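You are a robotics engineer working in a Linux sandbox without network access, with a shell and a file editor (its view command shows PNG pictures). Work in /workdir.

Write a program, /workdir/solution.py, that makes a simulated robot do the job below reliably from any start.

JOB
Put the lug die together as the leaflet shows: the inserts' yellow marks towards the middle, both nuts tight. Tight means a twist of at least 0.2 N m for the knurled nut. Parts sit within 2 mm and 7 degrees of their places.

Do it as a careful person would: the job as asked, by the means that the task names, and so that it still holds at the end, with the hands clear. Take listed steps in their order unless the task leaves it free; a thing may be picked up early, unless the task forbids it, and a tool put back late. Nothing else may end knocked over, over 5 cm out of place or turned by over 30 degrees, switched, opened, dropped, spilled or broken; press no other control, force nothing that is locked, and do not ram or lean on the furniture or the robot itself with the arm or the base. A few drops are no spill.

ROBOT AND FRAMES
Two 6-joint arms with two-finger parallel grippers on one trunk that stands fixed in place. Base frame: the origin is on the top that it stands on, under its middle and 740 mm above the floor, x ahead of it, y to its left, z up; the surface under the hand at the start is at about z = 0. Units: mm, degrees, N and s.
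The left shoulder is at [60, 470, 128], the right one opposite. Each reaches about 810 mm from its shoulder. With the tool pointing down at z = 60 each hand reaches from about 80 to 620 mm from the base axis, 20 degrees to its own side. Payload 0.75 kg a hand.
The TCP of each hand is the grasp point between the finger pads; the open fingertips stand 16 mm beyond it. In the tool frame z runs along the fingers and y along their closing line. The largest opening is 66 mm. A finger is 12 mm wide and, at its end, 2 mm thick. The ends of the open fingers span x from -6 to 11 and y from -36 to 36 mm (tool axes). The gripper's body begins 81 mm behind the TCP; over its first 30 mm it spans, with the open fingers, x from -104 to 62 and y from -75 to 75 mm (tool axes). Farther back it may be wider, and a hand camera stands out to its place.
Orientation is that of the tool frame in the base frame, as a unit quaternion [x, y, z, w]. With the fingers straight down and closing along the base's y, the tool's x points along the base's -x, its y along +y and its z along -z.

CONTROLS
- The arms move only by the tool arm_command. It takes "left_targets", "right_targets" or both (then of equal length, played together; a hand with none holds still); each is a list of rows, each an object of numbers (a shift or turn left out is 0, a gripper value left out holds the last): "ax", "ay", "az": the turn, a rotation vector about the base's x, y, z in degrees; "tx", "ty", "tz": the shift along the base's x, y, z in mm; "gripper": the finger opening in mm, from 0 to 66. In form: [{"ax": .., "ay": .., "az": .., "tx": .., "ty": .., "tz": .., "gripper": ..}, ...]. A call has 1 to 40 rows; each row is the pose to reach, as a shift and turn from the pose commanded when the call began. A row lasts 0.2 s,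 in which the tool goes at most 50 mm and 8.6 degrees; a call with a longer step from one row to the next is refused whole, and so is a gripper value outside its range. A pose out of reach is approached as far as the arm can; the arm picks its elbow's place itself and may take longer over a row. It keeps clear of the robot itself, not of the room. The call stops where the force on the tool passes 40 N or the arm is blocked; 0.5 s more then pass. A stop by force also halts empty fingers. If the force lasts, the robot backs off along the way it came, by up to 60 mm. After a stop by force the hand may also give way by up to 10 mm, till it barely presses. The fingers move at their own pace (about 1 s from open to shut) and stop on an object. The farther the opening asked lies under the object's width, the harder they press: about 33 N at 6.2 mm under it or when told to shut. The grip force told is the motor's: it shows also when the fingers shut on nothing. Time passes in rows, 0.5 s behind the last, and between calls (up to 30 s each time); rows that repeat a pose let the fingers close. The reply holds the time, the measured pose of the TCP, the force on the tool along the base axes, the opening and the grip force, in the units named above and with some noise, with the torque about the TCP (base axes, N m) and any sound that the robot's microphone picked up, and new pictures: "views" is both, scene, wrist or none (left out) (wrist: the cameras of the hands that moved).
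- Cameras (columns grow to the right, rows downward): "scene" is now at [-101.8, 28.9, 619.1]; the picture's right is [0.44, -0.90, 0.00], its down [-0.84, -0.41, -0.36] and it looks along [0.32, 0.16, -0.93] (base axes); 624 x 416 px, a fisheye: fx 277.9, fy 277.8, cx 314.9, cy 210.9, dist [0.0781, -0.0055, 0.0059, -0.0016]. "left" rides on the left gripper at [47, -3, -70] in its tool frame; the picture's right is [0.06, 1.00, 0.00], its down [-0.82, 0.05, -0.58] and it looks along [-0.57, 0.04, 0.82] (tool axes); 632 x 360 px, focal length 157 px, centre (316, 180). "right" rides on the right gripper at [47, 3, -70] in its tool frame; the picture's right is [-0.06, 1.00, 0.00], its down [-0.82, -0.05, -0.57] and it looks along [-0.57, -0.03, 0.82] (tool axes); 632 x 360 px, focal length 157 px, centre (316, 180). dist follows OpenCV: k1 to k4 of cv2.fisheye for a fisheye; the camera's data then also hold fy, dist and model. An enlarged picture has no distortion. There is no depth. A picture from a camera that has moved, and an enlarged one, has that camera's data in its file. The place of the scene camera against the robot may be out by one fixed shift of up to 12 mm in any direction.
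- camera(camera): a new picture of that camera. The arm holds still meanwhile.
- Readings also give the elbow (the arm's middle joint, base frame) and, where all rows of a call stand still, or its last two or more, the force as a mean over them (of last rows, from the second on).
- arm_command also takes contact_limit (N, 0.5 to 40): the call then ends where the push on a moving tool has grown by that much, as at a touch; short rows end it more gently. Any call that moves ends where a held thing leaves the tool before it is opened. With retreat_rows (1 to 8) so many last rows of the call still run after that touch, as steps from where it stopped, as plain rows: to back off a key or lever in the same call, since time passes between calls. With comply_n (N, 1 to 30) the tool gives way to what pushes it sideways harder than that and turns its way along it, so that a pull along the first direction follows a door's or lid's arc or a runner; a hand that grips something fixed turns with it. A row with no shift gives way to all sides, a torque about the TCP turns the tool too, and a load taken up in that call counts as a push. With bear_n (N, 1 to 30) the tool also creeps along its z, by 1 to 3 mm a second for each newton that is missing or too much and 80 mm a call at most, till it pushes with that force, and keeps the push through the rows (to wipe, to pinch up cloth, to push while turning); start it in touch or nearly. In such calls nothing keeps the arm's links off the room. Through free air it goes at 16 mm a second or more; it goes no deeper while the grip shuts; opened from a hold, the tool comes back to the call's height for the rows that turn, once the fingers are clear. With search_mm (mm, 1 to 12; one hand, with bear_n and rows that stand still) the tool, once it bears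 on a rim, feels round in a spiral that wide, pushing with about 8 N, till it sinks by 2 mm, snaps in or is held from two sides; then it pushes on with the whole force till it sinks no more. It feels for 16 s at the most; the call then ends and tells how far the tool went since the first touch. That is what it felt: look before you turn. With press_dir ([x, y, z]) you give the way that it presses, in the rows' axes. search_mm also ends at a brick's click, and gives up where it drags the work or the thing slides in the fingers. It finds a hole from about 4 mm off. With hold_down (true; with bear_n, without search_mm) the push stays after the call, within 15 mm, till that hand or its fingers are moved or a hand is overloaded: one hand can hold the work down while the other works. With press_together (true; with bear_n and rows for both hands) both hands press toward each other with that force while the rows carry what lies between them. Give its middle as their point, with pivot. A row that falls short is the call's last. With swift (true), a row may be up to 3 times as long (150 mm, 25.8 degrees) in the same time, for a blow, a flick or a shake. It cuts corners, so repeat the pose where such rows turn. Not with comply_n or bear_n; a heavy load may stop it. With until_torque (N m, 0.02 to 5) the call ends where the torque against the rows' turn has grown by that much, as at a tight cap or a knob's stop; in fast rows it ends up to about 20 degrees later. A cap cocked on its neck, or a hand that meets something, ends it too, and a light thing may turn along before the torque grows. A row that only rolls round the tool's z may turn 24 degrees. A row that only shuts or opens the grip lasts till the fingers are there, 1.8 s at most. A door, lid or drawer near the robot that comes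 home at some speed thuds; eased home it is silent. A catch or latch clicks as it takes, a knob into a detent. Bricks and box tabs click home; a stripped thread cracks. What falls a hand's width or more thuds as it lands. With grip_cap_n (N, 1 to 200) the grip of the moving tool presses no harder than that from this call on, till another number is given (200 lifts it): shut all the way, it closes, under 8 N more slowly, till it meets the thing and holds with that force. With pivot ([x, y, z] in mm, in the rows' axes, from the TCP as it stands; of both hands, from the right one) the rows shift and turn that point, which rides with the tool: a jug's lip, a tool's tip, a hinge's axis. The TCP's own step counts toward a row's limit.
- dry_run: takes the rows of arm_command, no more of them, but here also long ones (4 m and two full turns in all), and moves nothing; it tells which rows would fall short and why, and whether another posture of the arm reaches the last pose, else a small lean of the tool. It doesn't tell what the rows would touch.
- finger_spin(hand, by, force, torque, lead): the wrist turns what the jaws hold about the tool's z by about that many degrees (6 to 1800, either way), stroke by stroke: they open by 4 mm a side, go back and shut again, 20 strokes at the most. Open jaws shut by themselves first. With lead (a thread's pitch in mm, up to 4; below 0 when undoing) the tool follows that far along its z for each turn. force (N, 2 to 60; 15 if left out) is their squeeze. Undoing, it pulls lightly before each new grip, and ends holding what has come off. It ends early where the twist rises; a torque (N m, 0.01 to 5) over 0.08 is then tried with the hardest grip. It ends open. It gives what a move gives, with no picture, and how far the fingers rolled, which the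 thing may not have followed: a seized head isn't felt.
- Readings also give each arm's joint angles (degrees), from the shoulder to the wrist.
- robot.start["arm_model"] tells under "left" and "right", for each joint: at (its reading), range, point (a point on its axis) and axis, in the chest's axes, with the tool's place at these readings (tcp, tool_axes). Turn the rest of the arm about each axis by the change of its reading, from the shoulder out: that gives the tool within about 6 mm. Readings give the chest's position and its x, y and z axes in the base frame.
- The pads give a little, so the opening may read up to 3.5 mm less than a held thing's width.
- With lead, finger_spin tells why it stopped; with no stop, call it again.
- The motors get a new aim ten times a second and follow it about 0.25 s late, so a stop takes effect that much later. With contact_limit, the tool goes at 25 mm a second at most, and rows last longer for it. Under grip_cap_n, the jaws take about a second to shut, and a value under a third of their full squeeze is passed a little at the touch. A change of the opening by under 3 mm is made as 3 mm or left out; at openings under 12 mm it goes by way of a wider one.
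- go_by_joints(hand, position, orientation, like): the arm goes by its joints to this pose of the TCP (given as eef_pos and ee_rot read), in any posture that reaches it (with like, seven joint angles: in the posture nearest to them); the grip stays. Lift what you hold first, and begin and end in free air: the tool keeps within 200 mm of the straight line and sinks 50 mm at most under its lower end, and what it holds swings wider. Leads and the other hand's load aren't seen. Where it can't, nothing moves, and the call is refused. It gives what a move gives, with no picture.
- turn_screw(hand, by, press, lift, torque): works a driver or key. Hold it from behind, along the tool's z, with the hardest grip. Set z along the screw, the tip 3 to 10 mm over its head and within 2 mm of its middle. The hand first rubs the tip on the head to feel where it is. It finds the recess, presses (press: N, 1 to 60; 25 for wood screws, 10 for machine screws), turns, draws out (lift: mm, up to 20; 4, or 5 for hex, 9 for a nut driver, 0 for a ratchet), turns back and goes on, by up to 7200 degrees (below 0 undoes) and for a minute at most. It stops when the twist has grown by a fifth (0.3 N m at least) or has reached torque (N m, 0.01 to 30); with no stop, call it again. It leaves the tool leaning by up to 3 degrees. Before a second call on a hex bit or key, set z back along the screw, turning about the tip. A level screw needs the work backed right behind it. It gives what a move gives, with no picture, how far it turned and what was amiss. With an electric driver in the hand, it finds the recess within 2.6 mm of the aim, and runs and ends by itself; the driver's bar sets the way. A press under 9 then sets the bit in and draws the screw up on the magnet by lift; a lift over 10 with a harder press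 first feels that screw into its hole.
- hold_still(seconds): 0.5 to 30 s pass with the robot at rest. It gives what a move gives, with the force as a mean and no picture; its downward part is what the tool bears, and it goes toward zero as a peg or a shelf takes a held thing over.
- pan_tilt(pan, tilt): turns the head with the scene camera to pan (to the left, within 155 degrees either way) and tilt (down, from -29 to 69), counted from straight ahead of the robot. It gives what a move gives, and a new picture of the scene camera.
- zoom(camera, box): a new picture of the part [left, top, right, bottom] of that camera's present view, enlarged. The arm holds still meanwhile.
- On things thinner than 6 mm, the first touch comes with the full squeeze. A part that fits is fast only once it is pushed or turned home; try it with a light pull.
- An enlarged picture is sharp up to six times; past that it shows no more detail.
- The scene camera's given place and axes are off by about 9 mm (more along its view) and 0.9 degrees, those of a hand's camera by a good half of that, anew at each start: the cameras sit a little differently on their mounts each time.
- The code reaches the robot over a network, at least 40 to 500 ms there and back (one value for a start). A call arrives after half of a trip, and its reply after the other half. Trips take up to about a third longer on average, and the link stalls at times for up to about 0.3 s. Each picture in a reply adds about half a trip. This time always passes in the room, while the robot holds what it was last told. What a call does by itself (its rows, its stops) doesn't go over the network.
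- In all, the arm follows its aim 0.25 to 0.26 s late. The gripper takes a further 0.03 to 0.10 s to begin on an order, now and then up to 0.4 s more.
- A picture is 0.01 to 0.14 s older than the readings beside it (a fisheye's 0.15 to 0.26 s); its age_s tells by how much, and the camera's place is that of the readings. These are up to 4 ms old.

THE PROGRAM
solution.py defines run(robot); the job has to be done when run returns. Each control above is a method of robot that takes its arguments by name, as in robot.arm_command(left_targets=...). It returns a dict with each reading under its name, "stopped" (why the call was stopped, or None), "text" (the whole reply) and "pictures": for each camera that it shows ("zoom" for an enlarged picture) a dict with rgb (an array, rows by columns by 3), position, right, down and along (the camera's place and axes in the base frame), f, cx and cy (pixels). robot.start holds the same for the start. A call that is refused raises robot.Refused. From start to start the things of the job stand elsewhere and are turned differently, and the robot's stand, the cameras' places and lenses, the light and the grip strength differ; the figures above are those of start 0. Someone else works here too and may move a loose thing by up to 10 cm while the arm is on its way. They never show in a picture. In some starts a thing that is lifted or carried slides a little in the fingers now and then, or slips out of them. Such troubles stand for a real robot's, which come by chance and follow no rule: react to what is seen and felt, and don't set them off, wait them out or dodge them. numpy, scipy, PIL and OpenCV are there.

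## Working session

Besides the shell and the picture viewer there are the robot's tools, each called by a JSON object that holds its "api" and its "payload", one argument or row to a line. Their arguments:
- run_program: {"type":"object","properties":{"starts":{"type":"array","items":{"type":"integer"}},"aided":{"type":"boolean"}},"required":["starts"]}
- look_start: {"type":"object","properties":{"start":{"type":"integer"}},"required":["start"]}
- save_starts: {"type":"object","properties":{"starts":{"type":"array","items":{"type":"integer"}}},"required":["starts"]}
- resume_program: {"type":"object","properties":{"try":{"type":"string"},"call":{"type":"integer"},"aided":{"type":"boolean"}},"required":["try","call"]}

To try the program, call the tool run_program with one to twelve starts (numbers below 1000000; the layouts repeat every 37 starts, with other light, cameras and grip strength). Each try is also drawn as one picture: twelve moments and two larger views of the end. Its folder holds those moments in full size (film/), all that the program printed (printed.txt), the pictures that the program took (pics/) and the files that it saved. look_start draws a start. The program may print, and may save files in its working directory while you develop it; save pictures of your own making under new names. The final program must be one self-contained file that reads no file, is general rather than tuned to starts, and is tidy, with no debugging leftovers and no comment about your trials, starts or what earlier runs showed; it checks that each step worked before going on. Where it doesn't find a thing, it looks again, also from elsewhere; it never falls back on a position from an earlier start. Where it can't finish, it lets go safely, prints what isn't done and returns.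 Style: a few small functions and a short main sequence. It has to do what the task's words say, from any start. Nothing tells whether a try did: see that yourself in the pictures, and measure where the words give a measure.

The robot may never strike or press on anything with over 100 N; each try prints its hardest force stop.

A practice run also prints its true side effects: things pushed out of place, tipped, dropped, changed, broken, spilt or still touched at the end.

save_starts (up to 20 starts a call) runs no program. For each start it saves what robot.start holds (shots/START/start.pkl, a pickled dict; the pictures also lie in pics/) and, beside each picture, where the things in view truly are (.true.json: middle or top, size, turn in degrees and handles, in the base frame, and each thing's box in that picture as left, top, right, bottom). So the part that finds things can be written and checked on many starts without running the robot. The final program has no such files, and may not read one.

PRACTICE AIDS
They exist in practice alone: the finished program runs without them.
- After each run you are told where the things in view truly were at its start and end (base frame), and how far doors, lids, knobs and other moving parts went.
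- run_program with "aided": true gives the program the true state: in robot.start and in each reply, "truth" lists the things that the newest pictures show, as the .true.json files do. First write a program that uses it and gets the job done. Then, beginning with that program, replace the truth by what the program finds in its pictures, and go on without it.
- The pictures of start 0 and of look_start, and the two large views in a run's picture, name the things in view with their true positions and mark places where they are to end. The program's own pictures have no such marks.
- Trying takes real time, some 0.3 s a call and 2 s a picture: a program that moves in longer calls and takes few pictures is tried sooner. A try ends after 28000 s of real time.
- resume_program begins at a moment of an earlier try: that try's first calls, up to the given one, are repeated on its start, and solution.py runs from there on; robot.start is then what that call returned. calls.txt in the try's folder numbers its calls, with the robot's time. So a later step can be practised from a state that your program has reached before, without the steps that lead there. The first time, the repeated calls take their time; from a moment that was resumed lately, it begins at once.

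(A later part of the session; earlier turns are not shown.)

{"api": "run_program", "payload": {
  "starts": [0,2,5,8,9,19],
  "aided": true
}}

```text
start 0: the program ran to its end; ended at 2762 s after 1574 calls; force stops 0; side effects: wd washer0 is still touched; picture: runs/028_start0/film.png
truly, at the start (base frame, mm): die base middle [222.0, -64.0, 43.0], turned 106.0 degrees; spacer rail middle [396.0, 303.0, 17.0], turned 27.0 degrees; spacer rail middle [105.0, 20.0, 17.0], turned -118.0 degrees; ejector plate middle [270.0, 154.0, 5.0], turned 155.0 degrees; ejector pin middle [257.0, -207.0, 32.0], turned -92.0 degrees; ejector pin middle [256.0, -240.0, 32.0], turned -92.0 degrees; return spring middle [100.0, -193.0, 12.0], turned -45.0 degrees; return spring middle [316.0, -187.0, 12.0], turned 5.0 degrees; holder plate middle [402.0, -91.0, 7.0], turned 112.0 degrees; runner block middle [26.0, 202.0, 8.0], turned 173.0 degrees; cavity insert middle [211.0, 307.0, 8.0], turned -34.0 degrees; cavity insert middle [290.0, 274.0, 8.0], turned -6.0 degrees; sprue cone middle [65.0, -290.0, 15.0], turned -135.0 degrees; washer middle [366.0, -280.0, 15.0], turned -105.0 degrees; washer middle [353.0, -328.0, 15.0], turned -105.0 degrees; knurled nut middle [404.0, 178.0, 11.0], turned 163.0 degrees
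truly, at the end (base frame, mm): die base middle [222.0, -60.0, 43.0], turned 106.0 degrees; spacer rail middle [204.0, 1.0, 35.0], turned -74.0 degrees; spacer rail middle [240.0, -120.0, 35.0], turned -73.0 degrees; ejector plate middle [222.0, -60.0, 23.0], turned 107.0 degrees; holder plate middle [222.0, -60.0, 59.0], turned -73.0 degrees; runner block middle [222.0, -61.0, 67.0], turned -73.0 degrees; cavity insert middle [215.0, -36.0, 67.0], turned -73.0 degrees; cavity insert middle [229.0, -86.0, 67.0], turned 107.0 degrees; core pin middle [221.0, -95.0, 77.0], turned -12.0 degrees; sprue cone middle [222.0, -61.0, 80.0], turned -149.0 degrees; washer middle [240.0, -116.0, 101.0], turned -38.0 degrees; knurled nut middle [404.0, 178.0, 11.0], turned 163.0 degrees; knurled nut middle [496.0, -318.0, 11.0], turned -17.0 degrees; pin stand middle [230.0, -264.0, 7.0], turned -92.0 degrees; washer rest middle [354.0, -307.0, 8.0], turned -106.0 degrees; die leaflet middle [574.0, 8.0, 133.0], turned -89.0 degrees

  File "solution.py", line 1282, in g
    o = f(*a, **k)
  File "solution.py", line 1050, in put_in
    raise Trouble(f'the {seat.name} does not go in')
<run_path>.Trouble: the washer does not go in

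start 2: the program ran to its end; ended at 1649 s after 1143 calls; force stops 0; side effects: none; picture: runs/028_start2/film.png
truly, at the start (base frame, mm): die base middle [229.0, -40.0, 43.0], turned -90.0 degrees; spacer rail middle [415.0, 134.0, 17.0], turned -75.0 degrees; spacer rail middle [321.0, 309.0, 17.0], turned 141.0 degrees; ejector plate middle [284.0, 183.0, 5.0], turned -169.0 degrees; ejector pin middle [254.0, -185.0, 32.0], turned -100.0 degrees; ejector pin middle [249.0, -218.0, 32.0], turned -100.0 degrees; ejector pin middle [243.0, -250.0, 32.0], turned -100.0 degrees; ejector pin middle [238.0, -283.0, 32.0], turned -100.0 degrees; return spring middle [143.0, -271.0, 12.0], turned -121.0 degrees; return spring middle [448.0, -335.0, 12.0], turned -31.0 degrees; holder plate middle [332.0, 18.0, 7.0], turned 88.0 degrees; runner block middle [423.0, 214.0, 8.0], turned 134.0 degrees; cavity insert middle [118.0, 12.0, 8.0], turned 89.0 degrees; cavity insert middle [406.0, 288.0, 8.0], turned -83.0 degrees; sprue cone middle [425.0, -287.0, 15.0], turned -53.0 degrees; washer middle [327.0, -189.0, 15.0], turned -95.0 degrees
truly, at the end (base frame, mm): die base middle [229.0, -40.0, 43.0], turned -90.0 degrees; spacer rail middle [229.0, -104.0, 35.0], turned -90.0 degrees; spacer rail middle [229.0, 23.0, 35.0], turned 90.0 degrees; ejector plate middle [229.0, -41.0, 23.0], turned 90.0 degrees; ejector pin middle [216.0, -14.0, 47.0], turned -105.0 degrees; ejector pin middle [242.0, -14.0, 47.0], turned 173.0 degrees; ejector pin middle [215.0, -67.0, 47.0], turned -15.0 degrees; ejector pin middle [242.0, -67.0, 47.0], turned -120.0 degrees; holder plate middle [229.0, -40.0, 59.0], turned 90.0 degrees; runner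 block middle [229.0, -41.0, 67.0], turned 89.0 degrees; cavity insert middle [229.0, -67.0, 67.0], turned 90.0 degrees; cavity insert middle [230.0, -14.0, 67.0], turned -90.0 degrees; core pin middle [234.0, -14.0, 75.0], turned -91.0 degrees; core pin middle [225.0, -67.0, 75.0], turned -90.0 degrees; sprue cone middle [229.0, -41.0, 80.0], turned -6.0 degrees; knurled nut middle [229.0, -103.0, 79.0], turned 58.0 degrees

start 5: the program ran to its end; ended at 1059 s after 688 calls; force stops 2, the hardest at 40 N; side effects: wd holder is still touched; wd holder does not stay where it was left; picture: runs/028_start5/film.png
truly, at the start (base frame, mm): die base middle [188.0, -11.0, 43.0], turned 87.0 degrees; spacer rail middle [315.0, 131.0, 17.0], turned -2.0 degrees; spacer rail middle [265.0, 315.0, 17.0], turned -98.0 degrees; ejector plate middle [352.0, 245.0, 5.0], turned 10.0 degrees; return spring middle [330.0, 59.0, 12.0], turned -166.0 degrees; return spring middle [391.0, -218.0, 12.0], turned -44.0 degrees; holder plate middle [404.0, 13.0, 7.0], turned -104.0 degrees; runner block middle [177.0, 196.0, 8.0], turned 10.0 degrees; cavity insert middle [410.0, 404.0, 8.0], turned -63.0 degrees; cavity insert middle [432.0, 170.0, 8.0], turned -19.0 degrees; sprue cone middle [304.0, -139.0, 15.0], turned 117.0 degrees; washer middle [260.0, -240.0, 15.0], turned -113.0 degrees; washer middle [240.0, -286.0, 15.0], turned -113.0 degrees; knurled nut middle [355.0, -107.0, 11.0], turned -89.0 degrees; knurled nut middle [317.0, -378.0, 11.0], turned 86.0 degrees; washer rest middle [250.0, -263.0, 8.0], turned -113.0 degrees
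truly, at the end (base frame, mm): die base middle [188.0, -11.0, 43.0], turned 87.0 degrees; spacer rail middle [191.0, 52.0, 35.0], turned -93.0 degrees; spacer rail middle [185.0, -73.0, 35.0], turned -93.0 degrees; ejector plate middle [188.0, -10.0, 23.0], turned -93.0 degrees; ejector pin middle [176.0, 17.0, 47.0], turned -109.0 degrees; ejector pin middle [202.0, 16.0, 47.0], turned 178.0 degrees; ejector pin middle [200.0, -37.0, 47.0], turned -91.0 degrees; return spring middle [190.0, 30.0, 40.0], turned 155.0 degrees; return spring middle [185.0, -51.0, 40.0], turned 19.0 degrees; holder plate middle [390.0, -27.0, 101.0], turned -104.0 degrees; runner block middle [177.0, 196.0, 8.0], turned 10.0 degrees; cavity insert middle [410.0, 404.0, 8.0], turned -63.0 degrees; cavity insert middle [432.0, 170.0, 8.0], turned -19.0 degrees; sprue cone middle [304.0, -139.0, 15.0], turned 117.0 degrees; washer middle [260.0, -240.0, 15.0], turned -113.0 degrees; washer middle [240.0, -286.0, 15.0], turned -113.0 degrees
h>.Trouble: the right arm was stopped: stopped in row 6 (right hand): the force on the tool passed its limit at 40 N (the readings are from after the stop); the commanded pose is now the measured one

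start 8: the program ran to its end; ended at 2289 s after 1409 calls; force stops 0; side effects: none; picture: runs/028_start8/film.png
truly, at the start (base frame, mm): die base middle [117.0, -27.0, 43.0], turned -82.0 degrees; spacer rail middle [-23.0, 300.0, 17.0], turned -52.0 degrees; spacer rail middle [235.0, 139.0, 17.0], turned 106.0 degrees; ejector plate middle [267.0, 309.0, 5.0], turned -143.0 degrees; holder plate middle [268.0, -44.0, 7.0], turned 85.0 degrees; runner block middle [219.0, 89.0, 8.0], turned -95.0 degrees; cavity insert middle [299.0, 128.0, 8.0], turned 11.0 degrees; cavity insert middle [285.0, 427.0, 8.0], turned -18.0 degrees; washer middle [211.0, -171.0, 15.0], turned -68.0 degrees; washer middle [229.0, -217.0, 15.0], turned -68.0 degrees; knurled nut middle [296.0, -178.0, 11.0], turned 122.0 degrees; knurled nut middle [299.0, -274.0, 11.0], turned -77.0 degrees; washer rest middle [220.0, -194.0, 8.0], turned -68.0 degrees; pin stand middle [85.0, -258.0, 7.0], turned -91.0 degrees
truly, at the end (base frame, mm): die base middle [116.0, -27.0, 43.0], turned -82.0 degrees; spacer rail middle [125.0, -89.0, 35.0], turned 98.0 degrees; spacer rail middle [107.0, 36.0, 35.0], turned 98.0 degrees; ejector plate middle [116.0, -27.0, 23.0], turned 98.0 degrees; ejector pin middle [125.0, 1.0, 47.0], turned 174.0 degrees; ejector pin middle [107.0, -55.0, 47.0], turned -37.0 degrees; ejector pin middle [132.0, -52.0, 47.0], turned -127.0 degrees; holder plate middle [116.0, -26.0, 59.0], turned 98.0 degrees; runner block middle [116.0, -28.0, 67.0], turned -82.0 degrees; cavity insert middle [119.0, -53.0, 67.0], turned 98.0 degrees; cavity insert middle [113.0, -1.0, 67.0], turned -82.0 degrees; core pin middle [115.0, -54.0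, 75.0], turned -101.0 degrees; sprue cone middle [115.0, -28.0, 80.0], turned -50.0 degrees; knurled nut middle [108.0, 36.0, 79.0], turned -146.0 degrees; knurled nut middle [125.0, -89.0, 79.0], turned -67.0 degrees; door plate middle [316.0, -696.0, 15.0], turned -90.0 degrees

start 9: the program ran to its end; ended at 1940 s after 1187 calls; force stops 0; side effects: none; picture: runs/028_start9/film.png
truly, at the start (base frame, mm): die base middle [214.0, 0.0, 43.0], turned -83.0 degrees; spacer rail middle [175.0, 185.0, 17.0], turned 154.0 degrees; spacer rail middle [97.0, 163.0, 17.0], turned 51.0 degrees; ejector plate middle [333.0, 155.0, 5.0], turned 81.0 degrees; ejector pin middle [272.0, -261.0, 32.0], turned -121.0 degrees; ejector pin middle [255.0, -290.0, 32.0], turned -121.0 degrees; ejector pin middle [238.0, -318.0, 32.0], turned -121.0 degrees; ejector pin middle [221.0, -347.0, 32.0], turned -121.0 degrees; return spring middle [185.0, -182.0, 12.0], turned 171.0 degrees; return spring middle [466.0, -296.0, 12.0], turned 162.0 degrees; holder plate middle [349.0, -23.0, 7.0], turned -109.0 degrees; runner block middle [364.0, 328.0, 8.0], turned 73.0 degrees; cavity insert middle [255.0, 161.0, 8.0], turned -14.0 degrees; cavity insert middle [538.0, 314.0, 8.0], turned 168.0 degrees; core pin middle [221.0, -269.0, 17.0], turned -121.0 degrees; sprue cone middle [182.0, -129.0, 15.0], turned -62.0 degrees
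truly, at the end (base frame, mm): die base middle [214.0, 0.0, 43.0], turned -83.0 degrees; spacer rail middle [221.0, -62.0, 35.0], turned 98.0 degrees; spacer rail middle [205.0, 63.0, 35.0], turned 97.0 degrees; ejector plate middle [214.0, 0.0, 23.0], turned 98.0 degrees; ejector pin middle [197.0, 25.0, 47.0], turned -113.0 degrees; ejector pin middle [223.0, 28.0, 47.0], turned 173.0 degrees; ejector pin middle [204.0, -28.0, 47.0], turned -23.0 degrees; ejector pin middle [230.0, -25.0, 47.0], turned -113.0 degrees; return spring middle [209.0, 41.0, 40.0], turned -153.0 degrees; holder plate middle [213.0, 0.0, 59.0], turned -83.0 degrees; runner block middle [214.0, -1.0, 67.0], turned 97.0 degrees; cavity insert middle [210.0, 27.0, 67.0], turned -83.0 degrees; cavity insert middle [217.0, -27.0, 67.0], turned 97.0 degrees; core pin middle [215.0, 28.0, 75.0], turned -37.0 degrees; core pin middle [212.0, -27.0, 75.0], turned -98.0 degrees; sprue cone middle [213.0, -1.0, 80.0], turned -56.0 degrees

start 19: the program ran to its end; ended at 2409 s after 1640 calls; force stops 2, the hardest at 40 N; side effects: none; picture: runs/028_start19/film.png
truly, at the start (base frame, mm): die base middle [8.0, -160.0, 43.0], turned -92.0 degrees; spacer rail middle [260.0, -10.0, 17.0], turned -170.0 degrees; spacer rail middle [312.0, 182.0, 17.0], turned 136.0 degrees; ejector plate middle [317.0, 279.0, 5.0], turned 0.0 degrees; ejector pin middle [221.0, -209.0, 32.0], turned -85.0 degrees; ejector pin middle [224.0, -242.0, 32.0], turned -85.0 degrees; ejector pin middle [227.0, -274.0, 32.0], turned -85.0 degrees; ejector pin middle [230.0, -307.0, 32.0], turned -85.0 degrees; return spring middle [270.0, -93.0, 12.0], turned -150.0 degrees; holder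 plate middle [353.0, 11.0, 7.0], turned -115.0 degrees; runner block middle [210.0, 356.0, 8.0], turned 115.0 degrees; cavity insert middle [166.0, 219.0, 8.0], turned 76.0 degrees; cavity insert middle [170.0, 97.0, 8.0], turned 122.0 degrees; sprue cone middle [257.0, -142.0, 15.0], turned 123.0 degrees; washer middle [314.0, -200.0, 15.0], turned -88.0 degrees; washer middle [315.0, -250.0, 15.0], turned -88.0 degrees
truly, at the end (base frame, mm): die base middle [7.0, -159.0, 43.0], turned -92.0 degrees; spacer rail middle [9.0, -95.0, 35.0], turned -91.0 degrees; spacer rail middle [5.0, -222.0, 35.0], turned -92.0 degrees; ejector plate middle [7.0, -158.0, 23.0], turned -92.0 degrees; ejector pin middle [-4.0, -131.0, 47.0], turned -107.0 degrees; ejector pin middle [-7.0, -184.0, 47.0], turned -32.0 degrees; ejector pin middle [20.0, -185.0, 47.0], turned -91.0 degrees; holder plate middle [8.0, -159.0, 59.0], turned -92.0 degrees; runner block middle [8.0, -158.0, 67.0], turned -92.0 degrees; cavity insert middle [8.0, -131.0, 67.0], turned -92.0 degrees; cavity insert middle [7.0, -185.0, 67.0], turned 88.0 degrees; core pin middle [2.0, -184.0, 75.0], turned -62.0 degrees; core pin middle [13.0, -131.0, 75.0], turned -37.0 degrees; sprue cone middle [8.0, -159.0, 80.0], turned 155.0 degrees; washer middle [23.0, -213.0, 67.0], turned -126.0 degrees; knurled nut middle [9.0, -96.0, 77.0], turned 149.0 degrees
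```

```bash
cd /workdir && cp -r src src_028
for s in 0 2 5 8 9 19; do echo "== $s"; grep -E "TROUBLE|!!|PUTDOWN|SLID|end of" runs/028_start$s/dev.txt | cut -c1-150 | awk '!/hold.*SLID/ || n++<8'; done
```

```text
== 0
[256]   hold 69 met 0.13 best 0.95 SLID [  3.64  -0.12  -0.14   0.07 -19.38   0.31] gap 49.5
[257] TROUBLE fill Trouble a pose is out of reach
[275] PUTDOWN
[844]   hold 153 met 0.49 best 0.71 SLID [ 2.69  0.46  4.2   0.18 -9.9   0.01] gap 3.1
[980]   hold 172 met 0.48 best 0.81 SLID [ 2.91  0.41  2.34  0.08 -8.94  0.01] gap 3.1
[1041]   hold 182 met 0.71 best 0.84 SLID [-1.59  0.07  2.2   0.01 -1.34 -0.  ] gap 16.8
[1077]   hold 188 met 0.58 best 0.84 SLID [-1.87  0.06  2.92 -0.   -1.23 -0.  ] gap 16.8
[1108]   hold 190 met 0.54 best 0.85 SLID [ 0.6  -0.13 -0.22  0.13 17.88 -0.01] gap 16.4
[1154]   hold 194 met 0.85 best 0.95 SLID [-1.18  0.09  1.02  0.16  1.56 -0.  ] gap 16.4
[1195] TROUBLE fill Trouble the washer does not go in
[1287]   hold 204 met 0.56 best 0.77 SLID [ 0.64 -0.06 -1.17  0.24 15.73 -0.11] gap 16.0
[1332] TROUBLE fill Trouble the washer does not go in
[1458] TROUBLE fill Trouble the washer does not go in
[1574] TROUBLE fill Trouble the washer does not go in
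== 2
[104] TROUBLE fill Trouble the rail is not where it was
[512]   !! arm_command stopped in row 4 (right hand): the held thing left the tool; the commanded pose is now the measured one []
[512] TROUBLE fill Trouble the right arm was stopped: stopped in row 4 (right hand): the held thing left the tool; the commanded pose is now the measu
[775]   hold 148 met 0.60 best 0.71 SLID [ 1.61 -0.33 -2.43  0.01  0.58  0.  ] gap 3.4
[813]   hold 155 met 0.50 best 0.63 SLID [ 1.26 -0.33 -2.55 -0.03  0.92  0.  ] gap 3.4
[1059]   !! arm_command stopped in row 22 (left hand): the torque grew by the amount asked; the commanded pose is now the measured one []
[1134]   !! arm_command stopped in row 22 (right hand): the torque grew by the amount asked; the commanded pose is now the measured one []
[1140] end of steps
== 5
[280] TROUBLE fill Trouble the rail does not go in
[678]   !! arm_command stopped in row 6 (right hand): the arm was blocked; the commanded pose is now the measured one []
[678] TROUBLE fill Trouble the right arm was stopped: stopped in row 6 (right hand): the arm was blocked; the commanded pose is now the measured one
[681]   !! arm_command stopped in row 7 (right hand): the arm was blocked; the commanded pose is now the measured one []
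[681] TROUBLE survey Trouble the right arm was stopped: stopped in row 7 (right hand): the arm was blocked; the commanded pose is now the measured one
[681] TROUBLE recover Trouble the right arm was stopped: stopped in row 7 (right hand): the arm was blocked; the commanded pose is now the measured on
[685]   !! arm_command stopped in row 3 (right hand): the force on the tool passed its limit at 40 N (the readings are from after the stop); the comma
[685] TROUBLE survey Trouble the right arm was stopped: stopped in row 3 (right hand): the force on the tool passed its limit at 40 N (the readings ar
[685] TROUBLE recover Trouble the right arm was stopped: stopped in row 3 (right hand): the force on the tool passed its limit at 40 N (the readings a
[688]   !! arm_command stopped in row 6 (right hand): the force on the tool passed its limit at 40 N (the readings are from after the stop); the comma
[688] TROUBLE survey Trouble the right arm was stopped: stopped in row 6 (right hand): the force on the tool passed its limit at 40 N (the readings ar
[688] TROUBLE recover Trouble the right arm was stopped: stopped in row 6 (right hand): the force on the tool passed its limit at 40 N (the readings a
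== 8
[214] TROUBLE fill Trouble the ejector plate is not where it was
[246]   !! arm_command stopped in row 6 (left hand): the held thing left the tool; the commanded pose is now the measured one []
[246] TROUBLE fill Trouble the left arm was stopped: stopped in row 6 (left hand): the held thing left the tool; the commanded pose is now the measure
[752] TROUBLE fill Trouble the holder plate does not go in
[1054]   hold 222 met 0.43 best 0.56 SLID [ 1.13 -0.11 -1.93  0.17 -0.02  0.  ] gap 3.1
[1326]   !! arm_command stopped in row 21 (left hand): the torque grew by the amount asked; the commanded pose is now the measured one []
[1400]   !! arm_command stopped in row 25 (right hand): the torque grew by the amount asked; the commanded pose is now the measured one []
[1406] end of steps
== 9
[907]   hold 142 met 0.58 best 0.82 SLID [-0.21 -0.1   3.12 -0.   -4.83 -0.  ] gap 16.7
[948]   hold 148 met 0.67 best 0.85 SLID [-1.18 -0.22  1.81  0.   -2.62 -0.  ] gap 16.8
[1106]   !! arm_command stopped in row 22 (left hand): the torque grew by the amount asked; the commanded pose is now the measured one []
[1179]   !! arm_command stopped in row 21 (right hand): the torque grew by the amount asked; the commanded pose is now the measured one []
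[1184] end of steps
== 19
[202] PUTDOWN
[244]   hold 110 met 0.60 best 0.96 SLID [ 0.23  0.09 -3.27  0.13 -0.17 -0.41] gap 55.8
[317] PUTDOWN
[602]   !! arm_command stopped in row 3 (right hand): the force on the tool passed its limit at 40 N (the readings are from after the stop); the comma
[602] TROUBLE fill Trouble the right arm was stopped: stopped in row 3 (right hand): the force on the tool passed its limit at 40 N (the readings are 
[605]   !! arm_command stopped in row 6 (right hand): the force on the tool passed its limit at 40 N (the readings are from after the stop); the comma
[605] TROUBLE survey Trouble the right arm was stopped: stopped in row 6 (right hand): the force on the tool passed its limit at 40 N (the readings ar
[605] TROUBLE recover Trouble the right arm was stopped: stopped in row 6 (right hand): the force on the tool passed its limit at 40 N (the readings a
[671] PUTDOWN
[705] PUTDOWN
[809] PUTDOWN
[985]   hold 208 met 0.72 best 0.88 SLID [-1.43  0.56  2.42 -0.01 -1.69 -0.  ] gap 16.7
[1024]   hold 214 met 0.60 best 0.87 SLID [-1.61  0.47  2.35 -0.02 -1.94 -0.  ] gap 16.4
[1538]   !! arm_command stopped in row 3 (right hand): the torque grew by the amount asked; the commanded pose is now the measured one []
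[1553]   !! arm_command stopped in row 3 (right hand): the torque grew by the amount asked; the commanded pose is now the measured one []
[1631]   !! arm_command stopped in row 16 (right hand): the torque grew by the amount asked; the commanded pose is now the measured one []
[1637] end of steps
```

```bash
cd /workdir && ls && cat mk.sh && wc -l src/*.py
```

```text
__pycache__
an1.py
an2.py
an3.py
an4.py
an5.py
an6.py
an7.py
baseT.pkl
cal.pkl
dev.py
ed.py
fr.py
geo.py
id1.py
id2.py
kin.py
m1.py
m2.py
m3.py
m4.py
m5.py
m6.py
m7.py
mk.sh
mont.py
o1.pkl
o1.py
o2.py
o3.py
o4.py
o5.py
o_a.txt
o_b.txt
off.py
pics
pl1.py
plot.py
runs
s1.py
s2.py
s3.py
s4.py
s5.py
shots
solution.py
src
src_023
src_024
src_028
start0
t1.py
t2.py
t3.py
t4.py
tr.py
v
vis.py
x1.py
x2.py
x3.py
x4.py
#!/bin/bash
# usage: mk.sh LAST [RESUME_STATE]
cd /workdir; cat src/[a-e]_*.py src/z_dev.py > solution.py
echo "LAST = ${1:-99}" >> solution.py; echo "RESUME = '${2:+/workdir/runs/$2}'" >> solution.py
python3 -c "import ast;ast.parse(open('solution.py').read())" && wc -l solution.py
  188 src/a_geometry.py
   94 src/b_parts.py
  257 src/c_vision.py
  252 src/d_arm.py
  444 src/e_job.py
  124 src/z_dev.py
 1359 total
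```

```bash
cd /workdir && cat src/a_geometry.py src/b_parts.py
```

```text
"""Puts the lug die together in the leaflet's order.

The head camera maps the table, each arm is calibrated by looking at a large part, and every
pick and placement is aimed by fitting edge models of the parts to the hand camera's pictures.
Units are mm and degrees; a pose is a 4 x 4 matrix, and a part's frame lies in its underside.
"""
from dataclasses import dataclass
from itertools import groupby, product

import cv2
import numpy as np
from numpy.linalg import inv, norm
from scipy.optimize import least_squares
from scipy.spatial.transform import Rotation


class Trouble(Exception):
    """A step did not go as intended."""


# ---------------------------------------------------------------- poses

def frame(position=(0, 0, 0), turn=(0, 0, 0)):
    pose = np.eye(4)
    pose[:3, :3] = cv2.Rodrigues(np.radians(np.array(turn, float)))[0]
    pose[:3, 3] = position
    return pose


def at(x=0, y=0, z=0, yaw=0):
    return frame((x, y, z), (0, 0, yaw))


def twist(six):
    return frame(six[:3], six[3:])


def untwist(pose):
    return np.r_[pose[:3, 3], np.degrees(cv2.Rodrigues(pose[:3, :3].copy())[0].ravel())]


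def apply(pose, points):
    return np.asarray(points, float) @ pose[:3, :3].T + pose[:3, 3]


def between(start, end):
    """Shift and turn from one pose to another, in the outer frame's axes."""
    return np.r_[end[:3, 3] - start[:3, 3], untwist(end @ inv(start))[3:]]


def shifted(pose, six):
    out = frame(turn=six[3:]) @ pose
    out[:3, 3] = pose[:3, 3] + six[:3]
    return out


def raised(pose, height):
    return at(z=height) @ pose


def beyond(vector, zone):
    """What is left of the vector outside a zone round nought."""
    return vector * max(0, 1 - zone / (norm(vector) + 1e-9))


def level(pose, z=0):
    return at(pose[0, 3], pose[1, 3], z, np.degrees(np.arctan2(pose[1, 0], pose[0, 0])))


DOWN = frame(turn=(0, 180, 0))


# ---------------------------------------------------------------- shapes

def line(a, b, step=2.0):
    """Edge samples as rows of point and direction."""
    a, b = np.array(a, float), np.array(b, float)
    n = max(2, round(norm(b - a) / step))
    return np.c_[a + np.outer((np.arange(n) + .5) / n, b - a), np.tile((b - a) / norm(b - a), (n, 1))]


def ring(x, y, z, r):
    a = np.linspace(0, 2 * np.pi, int(16 + 2 * r), endpoint=False)
    return np.c_[x + r * np.cos(a), y + r * np.sin(a), z + 0 * a, -np.sin(a), np.cos(a), 0 * a]


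def corners(z, length, width, x=0, y=0):
    return [(x + i * length / 2, y + j * width / 2, z) for i, j in ((1, 1), (-1, 1), (-1, -1), (1, -1))]


def loop(points, step=2.0):
    return np.vstack([line(points[i - 1], point, step) for i, point in enumerate(points)])


def cuboid(length, width, height):
    low, high = corners(0, length, width), corners(height, length, width)
    return np.vstack([loop(low, 4), loop(high), *map(line, low, high)])


def block(x0, x1, y0, y1, z0, z1):
    """A convex solid: planes whose rows times (x, y, z, 1) are all negative inside."""
    return np.c_[np.r_[np.eye(3), -np.eye(3)], [-x1, -y1, -z1, x0, y0, z0]]


def slab(length, width, height):
    return block(-length / 2, length / 2, -width / 2, width / 2, 0, height)


class Shape:
    """Edges, convex solids, and upright rods given as (x, y, z0, z1, r0, r1)."""

    def __init__(self, edges=(), solids=(), rods=()):
        self.edges = np.vstack([np.zeros((0, 6)), *edges])
        self.solids, self.rods = list(solids), list(rods)

    def __add__(self, other):
        return Shape([self.edges, other.edges], self.solids + other.solids, self.rods + other.rods)

    def moved(self, pose):
        edges = np.c_[apply(pose, self.edges[:, :3]), self.edges[:, 3:] @ pose[:3, :3].T]
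        rods = [(*apply(pose, (x, y, z0)), apply(pose, (x, y, z1))[2], r0, r1)
                for x, y, z0, z1, r0, r1 in self.rods]
        return Shape([edges], [planes @ inv(pose) for planes in self.solids], rods)

    def points(self):
        """Points all over the edges and rods."""
        rings = [ring(x, y, z0 + t * (z1 - z0), r0 + t * (r1 - r0))[::2] for x, y, z0, z1, r0, r1 in self.rods
                 for t in np.linspace(0, 1, int((z1 - z0) / 8) + 2)]
        return np.vstack([self.edges, *rings])[:, :3]

    def outline(self, eye):
        """The edges, and the rods' flanks as seen from the eye."""
        out = [self.edges]
        for x, y, z0, z1, r0, r1 in self.rods:
            cos = (r0 + (r1 - r0) * (eye[2] - z0) / (z1 - z0)) / (np.hypot(eye[0] - x, eye[1] - y) + 1e-6)
            for side in (1, -1) if abs(cos) < .97 else ():
                a = np.arctan2(eye[1] - y, eye[0] - x) + side * np.arccos(cos)
                out.append(line((x + r0 * np.cos(a), y + r0 * np.sin(a), z0),
                                (x + r1 * np.cos(a), y + r1 * np.sin(a), z1), 1.5))
        return np.vstack(out)

    def hides(self, points, eye, slack=.2):
        rays = eye - points + 1e-7
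        hidden = np.zeros(len(points), bool)
        for planes in self.solids:
            rate = rays @ planes[:, :3].T
            t = -(points @ planes[:, :3].T + planes[:, 3] + slack) / rate
            hidden |= np.where(rate < 0, t, 0).max(1) < np.where(rate > 0, t, 1).min(1)
        for x, y, z0, z1, r0, r1 in self.rods:
            a, b = (z0 + slack - points[:, 2]) / rays[:, 2], (z1 - slack - points[:, 2]) / rays[:, 2]
            first, last = np.maximum(np.minimum(a, b), 0), np.minimum(np.maximum(a, b), 1)
            off = points[:, :2] - (x, y)
            t = np.clip(-(off * rays[:, :2]).sum(1) / (rays[:, :2] ** 2).sum(1), first, last)
            radius = r0 + (r1 - r0) * (points[:, 2] + t * rays[:, 2] - z0) / (z1 - z0) - slack
            hidden |= (first < last) & (norm(off + t[:, None] * rays[:, :2], axis=1) < radius)
        return hidden

    def distance(self, points):
        """About how near the points come to the solids; negative inside."""
        return min((points @ planes[:, :3].T + planes[:, 3]).max(1).min(initial=99) for planes in self.solids)


def plate(length, width, height, *edges, rods=()):
    return Shape([cuboid(length, width, height), *edges], [slab(length, width, height)], rods)


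def turned(*steps, rings=()):
    """A round part from (z0, z1, r0, r1) sections and (z, r) rims."""
    return Shape([ring(0, 0, z, r) for z, r in rings], rods=[(0, 0, *step) for step in steps])


TIP, PAD = 15.5, 3.0  # the fingertips' z and the pads' middle x, in the tool frame


def fingers(gap, margin=0.0):
    solids = []
    for s in (1, -1):
        planes = np.array([(0, -s, 0, gap / 2), (0, s, .43, -gap / 2 - 1.5 - .43 * TIP), (0, s, 0, -gap / 2 - 25),
                           (1, 0, .2, -8.5 - .2 * TIP), (-1, 0, .36, -2.5 - .36 * TIP), (0, 0, 1, -TIP), (0, 0, -1, -85)])
        solids.append(planes / norm(planes[:, :3], axis=1, keepdims=True) - (0, 0, 0, margin))
    return Shape(solids=solids)


PALM = Shape(solids=[block(-36, 34, -60, 60, -85, -48), block(-28, 28, -75, 75, -112, -80),
                     block(28, 62, -14, 14, -100, -66), block(-104, -28, -32, 32, -150, -103),
                     block(-36, 36, -36, 36, -240, -110)])


# ---------------------------------------------------------------- the parts

BOTH = (1, -1)
PIN_PLACES = [(26.5 * i, 13 * j) for i, j in product(BOTH, BOTH)]
BASE_TOP, POCKET = 17.0, 7.0
GREY, DARK, BRASS, BLUE = (.33, 1.1), (.2, .75), (1.3, 9), (-9, -.18)
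ROUND, HALF_TURN, ONE_WAY = range(0, 360, 15), (0, 180), (0,)


@dataclass
class Kind:
    shape: Shape
    turns: tuple          # turns about z that leave it the same
    face: tuple = None    # length, width and height of the face by which it is found on the mat
    tone: tuple = None    # that face's range of log red/blue, counted from the mat's
    count: int = 1
    width: float = 0      # between the fingers
    tips: float = 0       # height of the fingertips over its underside when held


def base_shape():
    uprights = [(s * x, s * y, top, r, tip) for s in BOTH for x, y, top, r, tip in
                ((63, 0, 86, 3.95, 3.1), (40.5, 0, 51, 2.9, 2.2), (63, 18, 25.5, 2.4, 1.45))]
    return plate(180, 85, BASE_TOP, *[ring(x, y, top, tip) for x, y, top, _, tip in uprights],
                 rods=[(x, y, BASE_TOP, top - 1.2, r, r) for x, y, top, r, _ in uprights])


def holder_shape():
    edges = [cuboid(150, 54, 14), loop(corners(14, 86, 43)), *[ring(63 * s, 0, 14, 4.4) for s in BOTH],
             *[ring(x, y, POCKET, 2.7) for x, y in PIN_PLACES]]
    return Shape(edges, [slab(150, 54, POCKET), block(43, 75, -27, 27, 0, 14), block(-75, -43, -27, 27, 0, 14),
                         block(-75, 75, 21.5, 27, 0, 14), block(-75, 75, -27, -21.5, 0, 14)])


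def insert_shape():
    edges = [cuboid(32, 41, 16), ring(0, 13, 16, 2.6), ring(0, -13, 13, 2.6), ring(0, 4.4, 13, 2.85),
             loop(corners(16, 12, 29.6, 0, -3.8)), loop(corners(16, 6.2, 12.4, 11.8, 9.3), 1)]
    return Shape(edges, [slab(32, 41, 13), block(6, 16, -20.5, 20.5, 0, 16), block(-16, -6, -20.5, 20.5, 0, 16)])


KINDS = {
    'die base': Kind(base_shape(), HALF_TURN, (180, 85, BASE_TOP), GREY),
    'pin stand': Kind(plate(135, 75, 14, *[ring(-49.5 + 33 * i, 20, 14, 4.6) for i in range(4)],
                            *[ring(-49.5 + 33 * i, -20, 14, 2.9) for i in range(2)], ring(35, -20, 14, 4.5)),
                      ONE_WAY, (135, 75, 14), GREY),
    'holder plate': Kind(holder_shape(), HALF_TURN, (150, 54, 14), GREY, 1, 54, 2),
    'ejector plate': Kind(plate(100, 50, 10, *[ring(40.5 * s, 0, 10, 3.3) for s in BOTH],
                                *[ring(x, y, 10, 4.4) for x, y in PIN_PLACES]),
                          HALF_TURN, (100, 50, 10), BRASS, 1, 50, 1.5),
    'washer rest': Kind(plate(100, 40, 4, rods=[(25 * s, 0, 4, 14, 5, 5) for s in BOTH]),
                        HALF_TURN, (100, 40, 4), GREY),
    'insert': Kind(insert_shape(), ONE_WAY, (32, 41, 16), (.33, 9), 2, 41, 9),
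    'rail': Kind(plate(22, 56, 34, ring(0, 0, 34, 4.4), *[ring(0, 18 * s, 34, 2.9) for s in BOTH]),
                 HALF_TURN, (22, 56, 34), DARK, 2, 56, 16),
    'runner block': Kind(plate(20, 41, 16, ring(0, 0, 16, 4.4)), HALF_TURN, (20, 41, 16), BRASS, 1, 41, 9),
    'nut': Kind(turned((0, 12, 8, 8), (12, 22, 13.6, 13.6), rings=[(22, 13.85), (22, 4.3), (12, 13.85)]),
                ROUND, (27, 27, 22), BRASS, 2, 27, 11),
    'spring': Kind(turned((1, 22, 5.9, 5.9), rings=[(22, 6), (22, 3.6), (1, 6)]), ROUND, (12, 12, 20), BLUE, 2, 12, 14.5),
    'sprue cone': Kind(turned(rings=[(30, 2)]), ROUND, (4, 4, 30), (.3, 1.1), 1, 12, 11),
    'ejector pin': Kind(turned((0, 3, 4, 4), (3, 50, 2, 2), rings=[(3, 4), (0, 4), (51, 1.35)]), ROUND, width=4, tips=24),
    'core pin': Kind(turned((1, 23, 2.5, 2.5), rings=[(24, 1.9), (.8, 2.5)]), ROUND, width=5, tips=15),
    'washer': Kind(turned((0, 2, 8.5, 8.5), rings=[(2, 8.5), (2, 4.3)]), ROUND, width=17, tips=-4),
}
STOCK = {
    'pin stand': [('ejector pin', at(-49.5 + 33 * i, 20, 6)) for i in range(4)]
    + [('core pin', at(-49.5 + 33 * i, -20, 5)) for i in range(2)],
    'washer rest': [('washer', at(25 * s, 0, 14)) for s in BOTH],
}
LEAFLET = Shape([line((.51 * z, -210, z), (.51 * z, 210, z), 8) for z in range(0, 266, 12)])
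LEAFLET_RIM = Shape([loop([(0, -210, 0), (0, 210, 0), (135, 210, 265), (135, -210, 265)], 4)])
POLE_FOOT = Shape([ring(6, 0, 4, 53.5)])
POLE = POLE_FOOT + Shape([ring(6, 0, 45, 50), *[ring(6 - .2 * z, 0, z, 28) for z in range(50, 400, 12)]])
ARM_FOOT = Shape([ring(0, 0, 0, 112), ring(0, 0, 20, 112), *[ring(0, 0, z, 80)[::3] for z in range(30, 190, 15)]])
WALL = Shape([line((0, -600, z), (0, 600, z), 20) for z in range(60, 330, 20)])
LEFT_WALL, BEHIND_LEAFLET = 572, 195  # the bench stands in a corner
ROBOT = [POLE, *[ARM_FOOT.moved(at(60, 470 * s)) for s in BOTH]]


class Thing:
    """A part on the mat, or in a host, in whose frame its place is then given."""

    def __init__(self, name, place, host=None):
        self.name, self.kind, self.place, self.host = name, KINDS[name], place, host
        self.guests = [Thing(guest, pose, self) for guest, pose in STOCK.get(name, ())]

    @property
    def pose(self):
        return self.host.pose @ self.place if self.host else self.place

    @property
    def shape(self):
        return sum((guest.kind.shape.moved(guest.place) for guest in self.guests), self.kind.shape)
```

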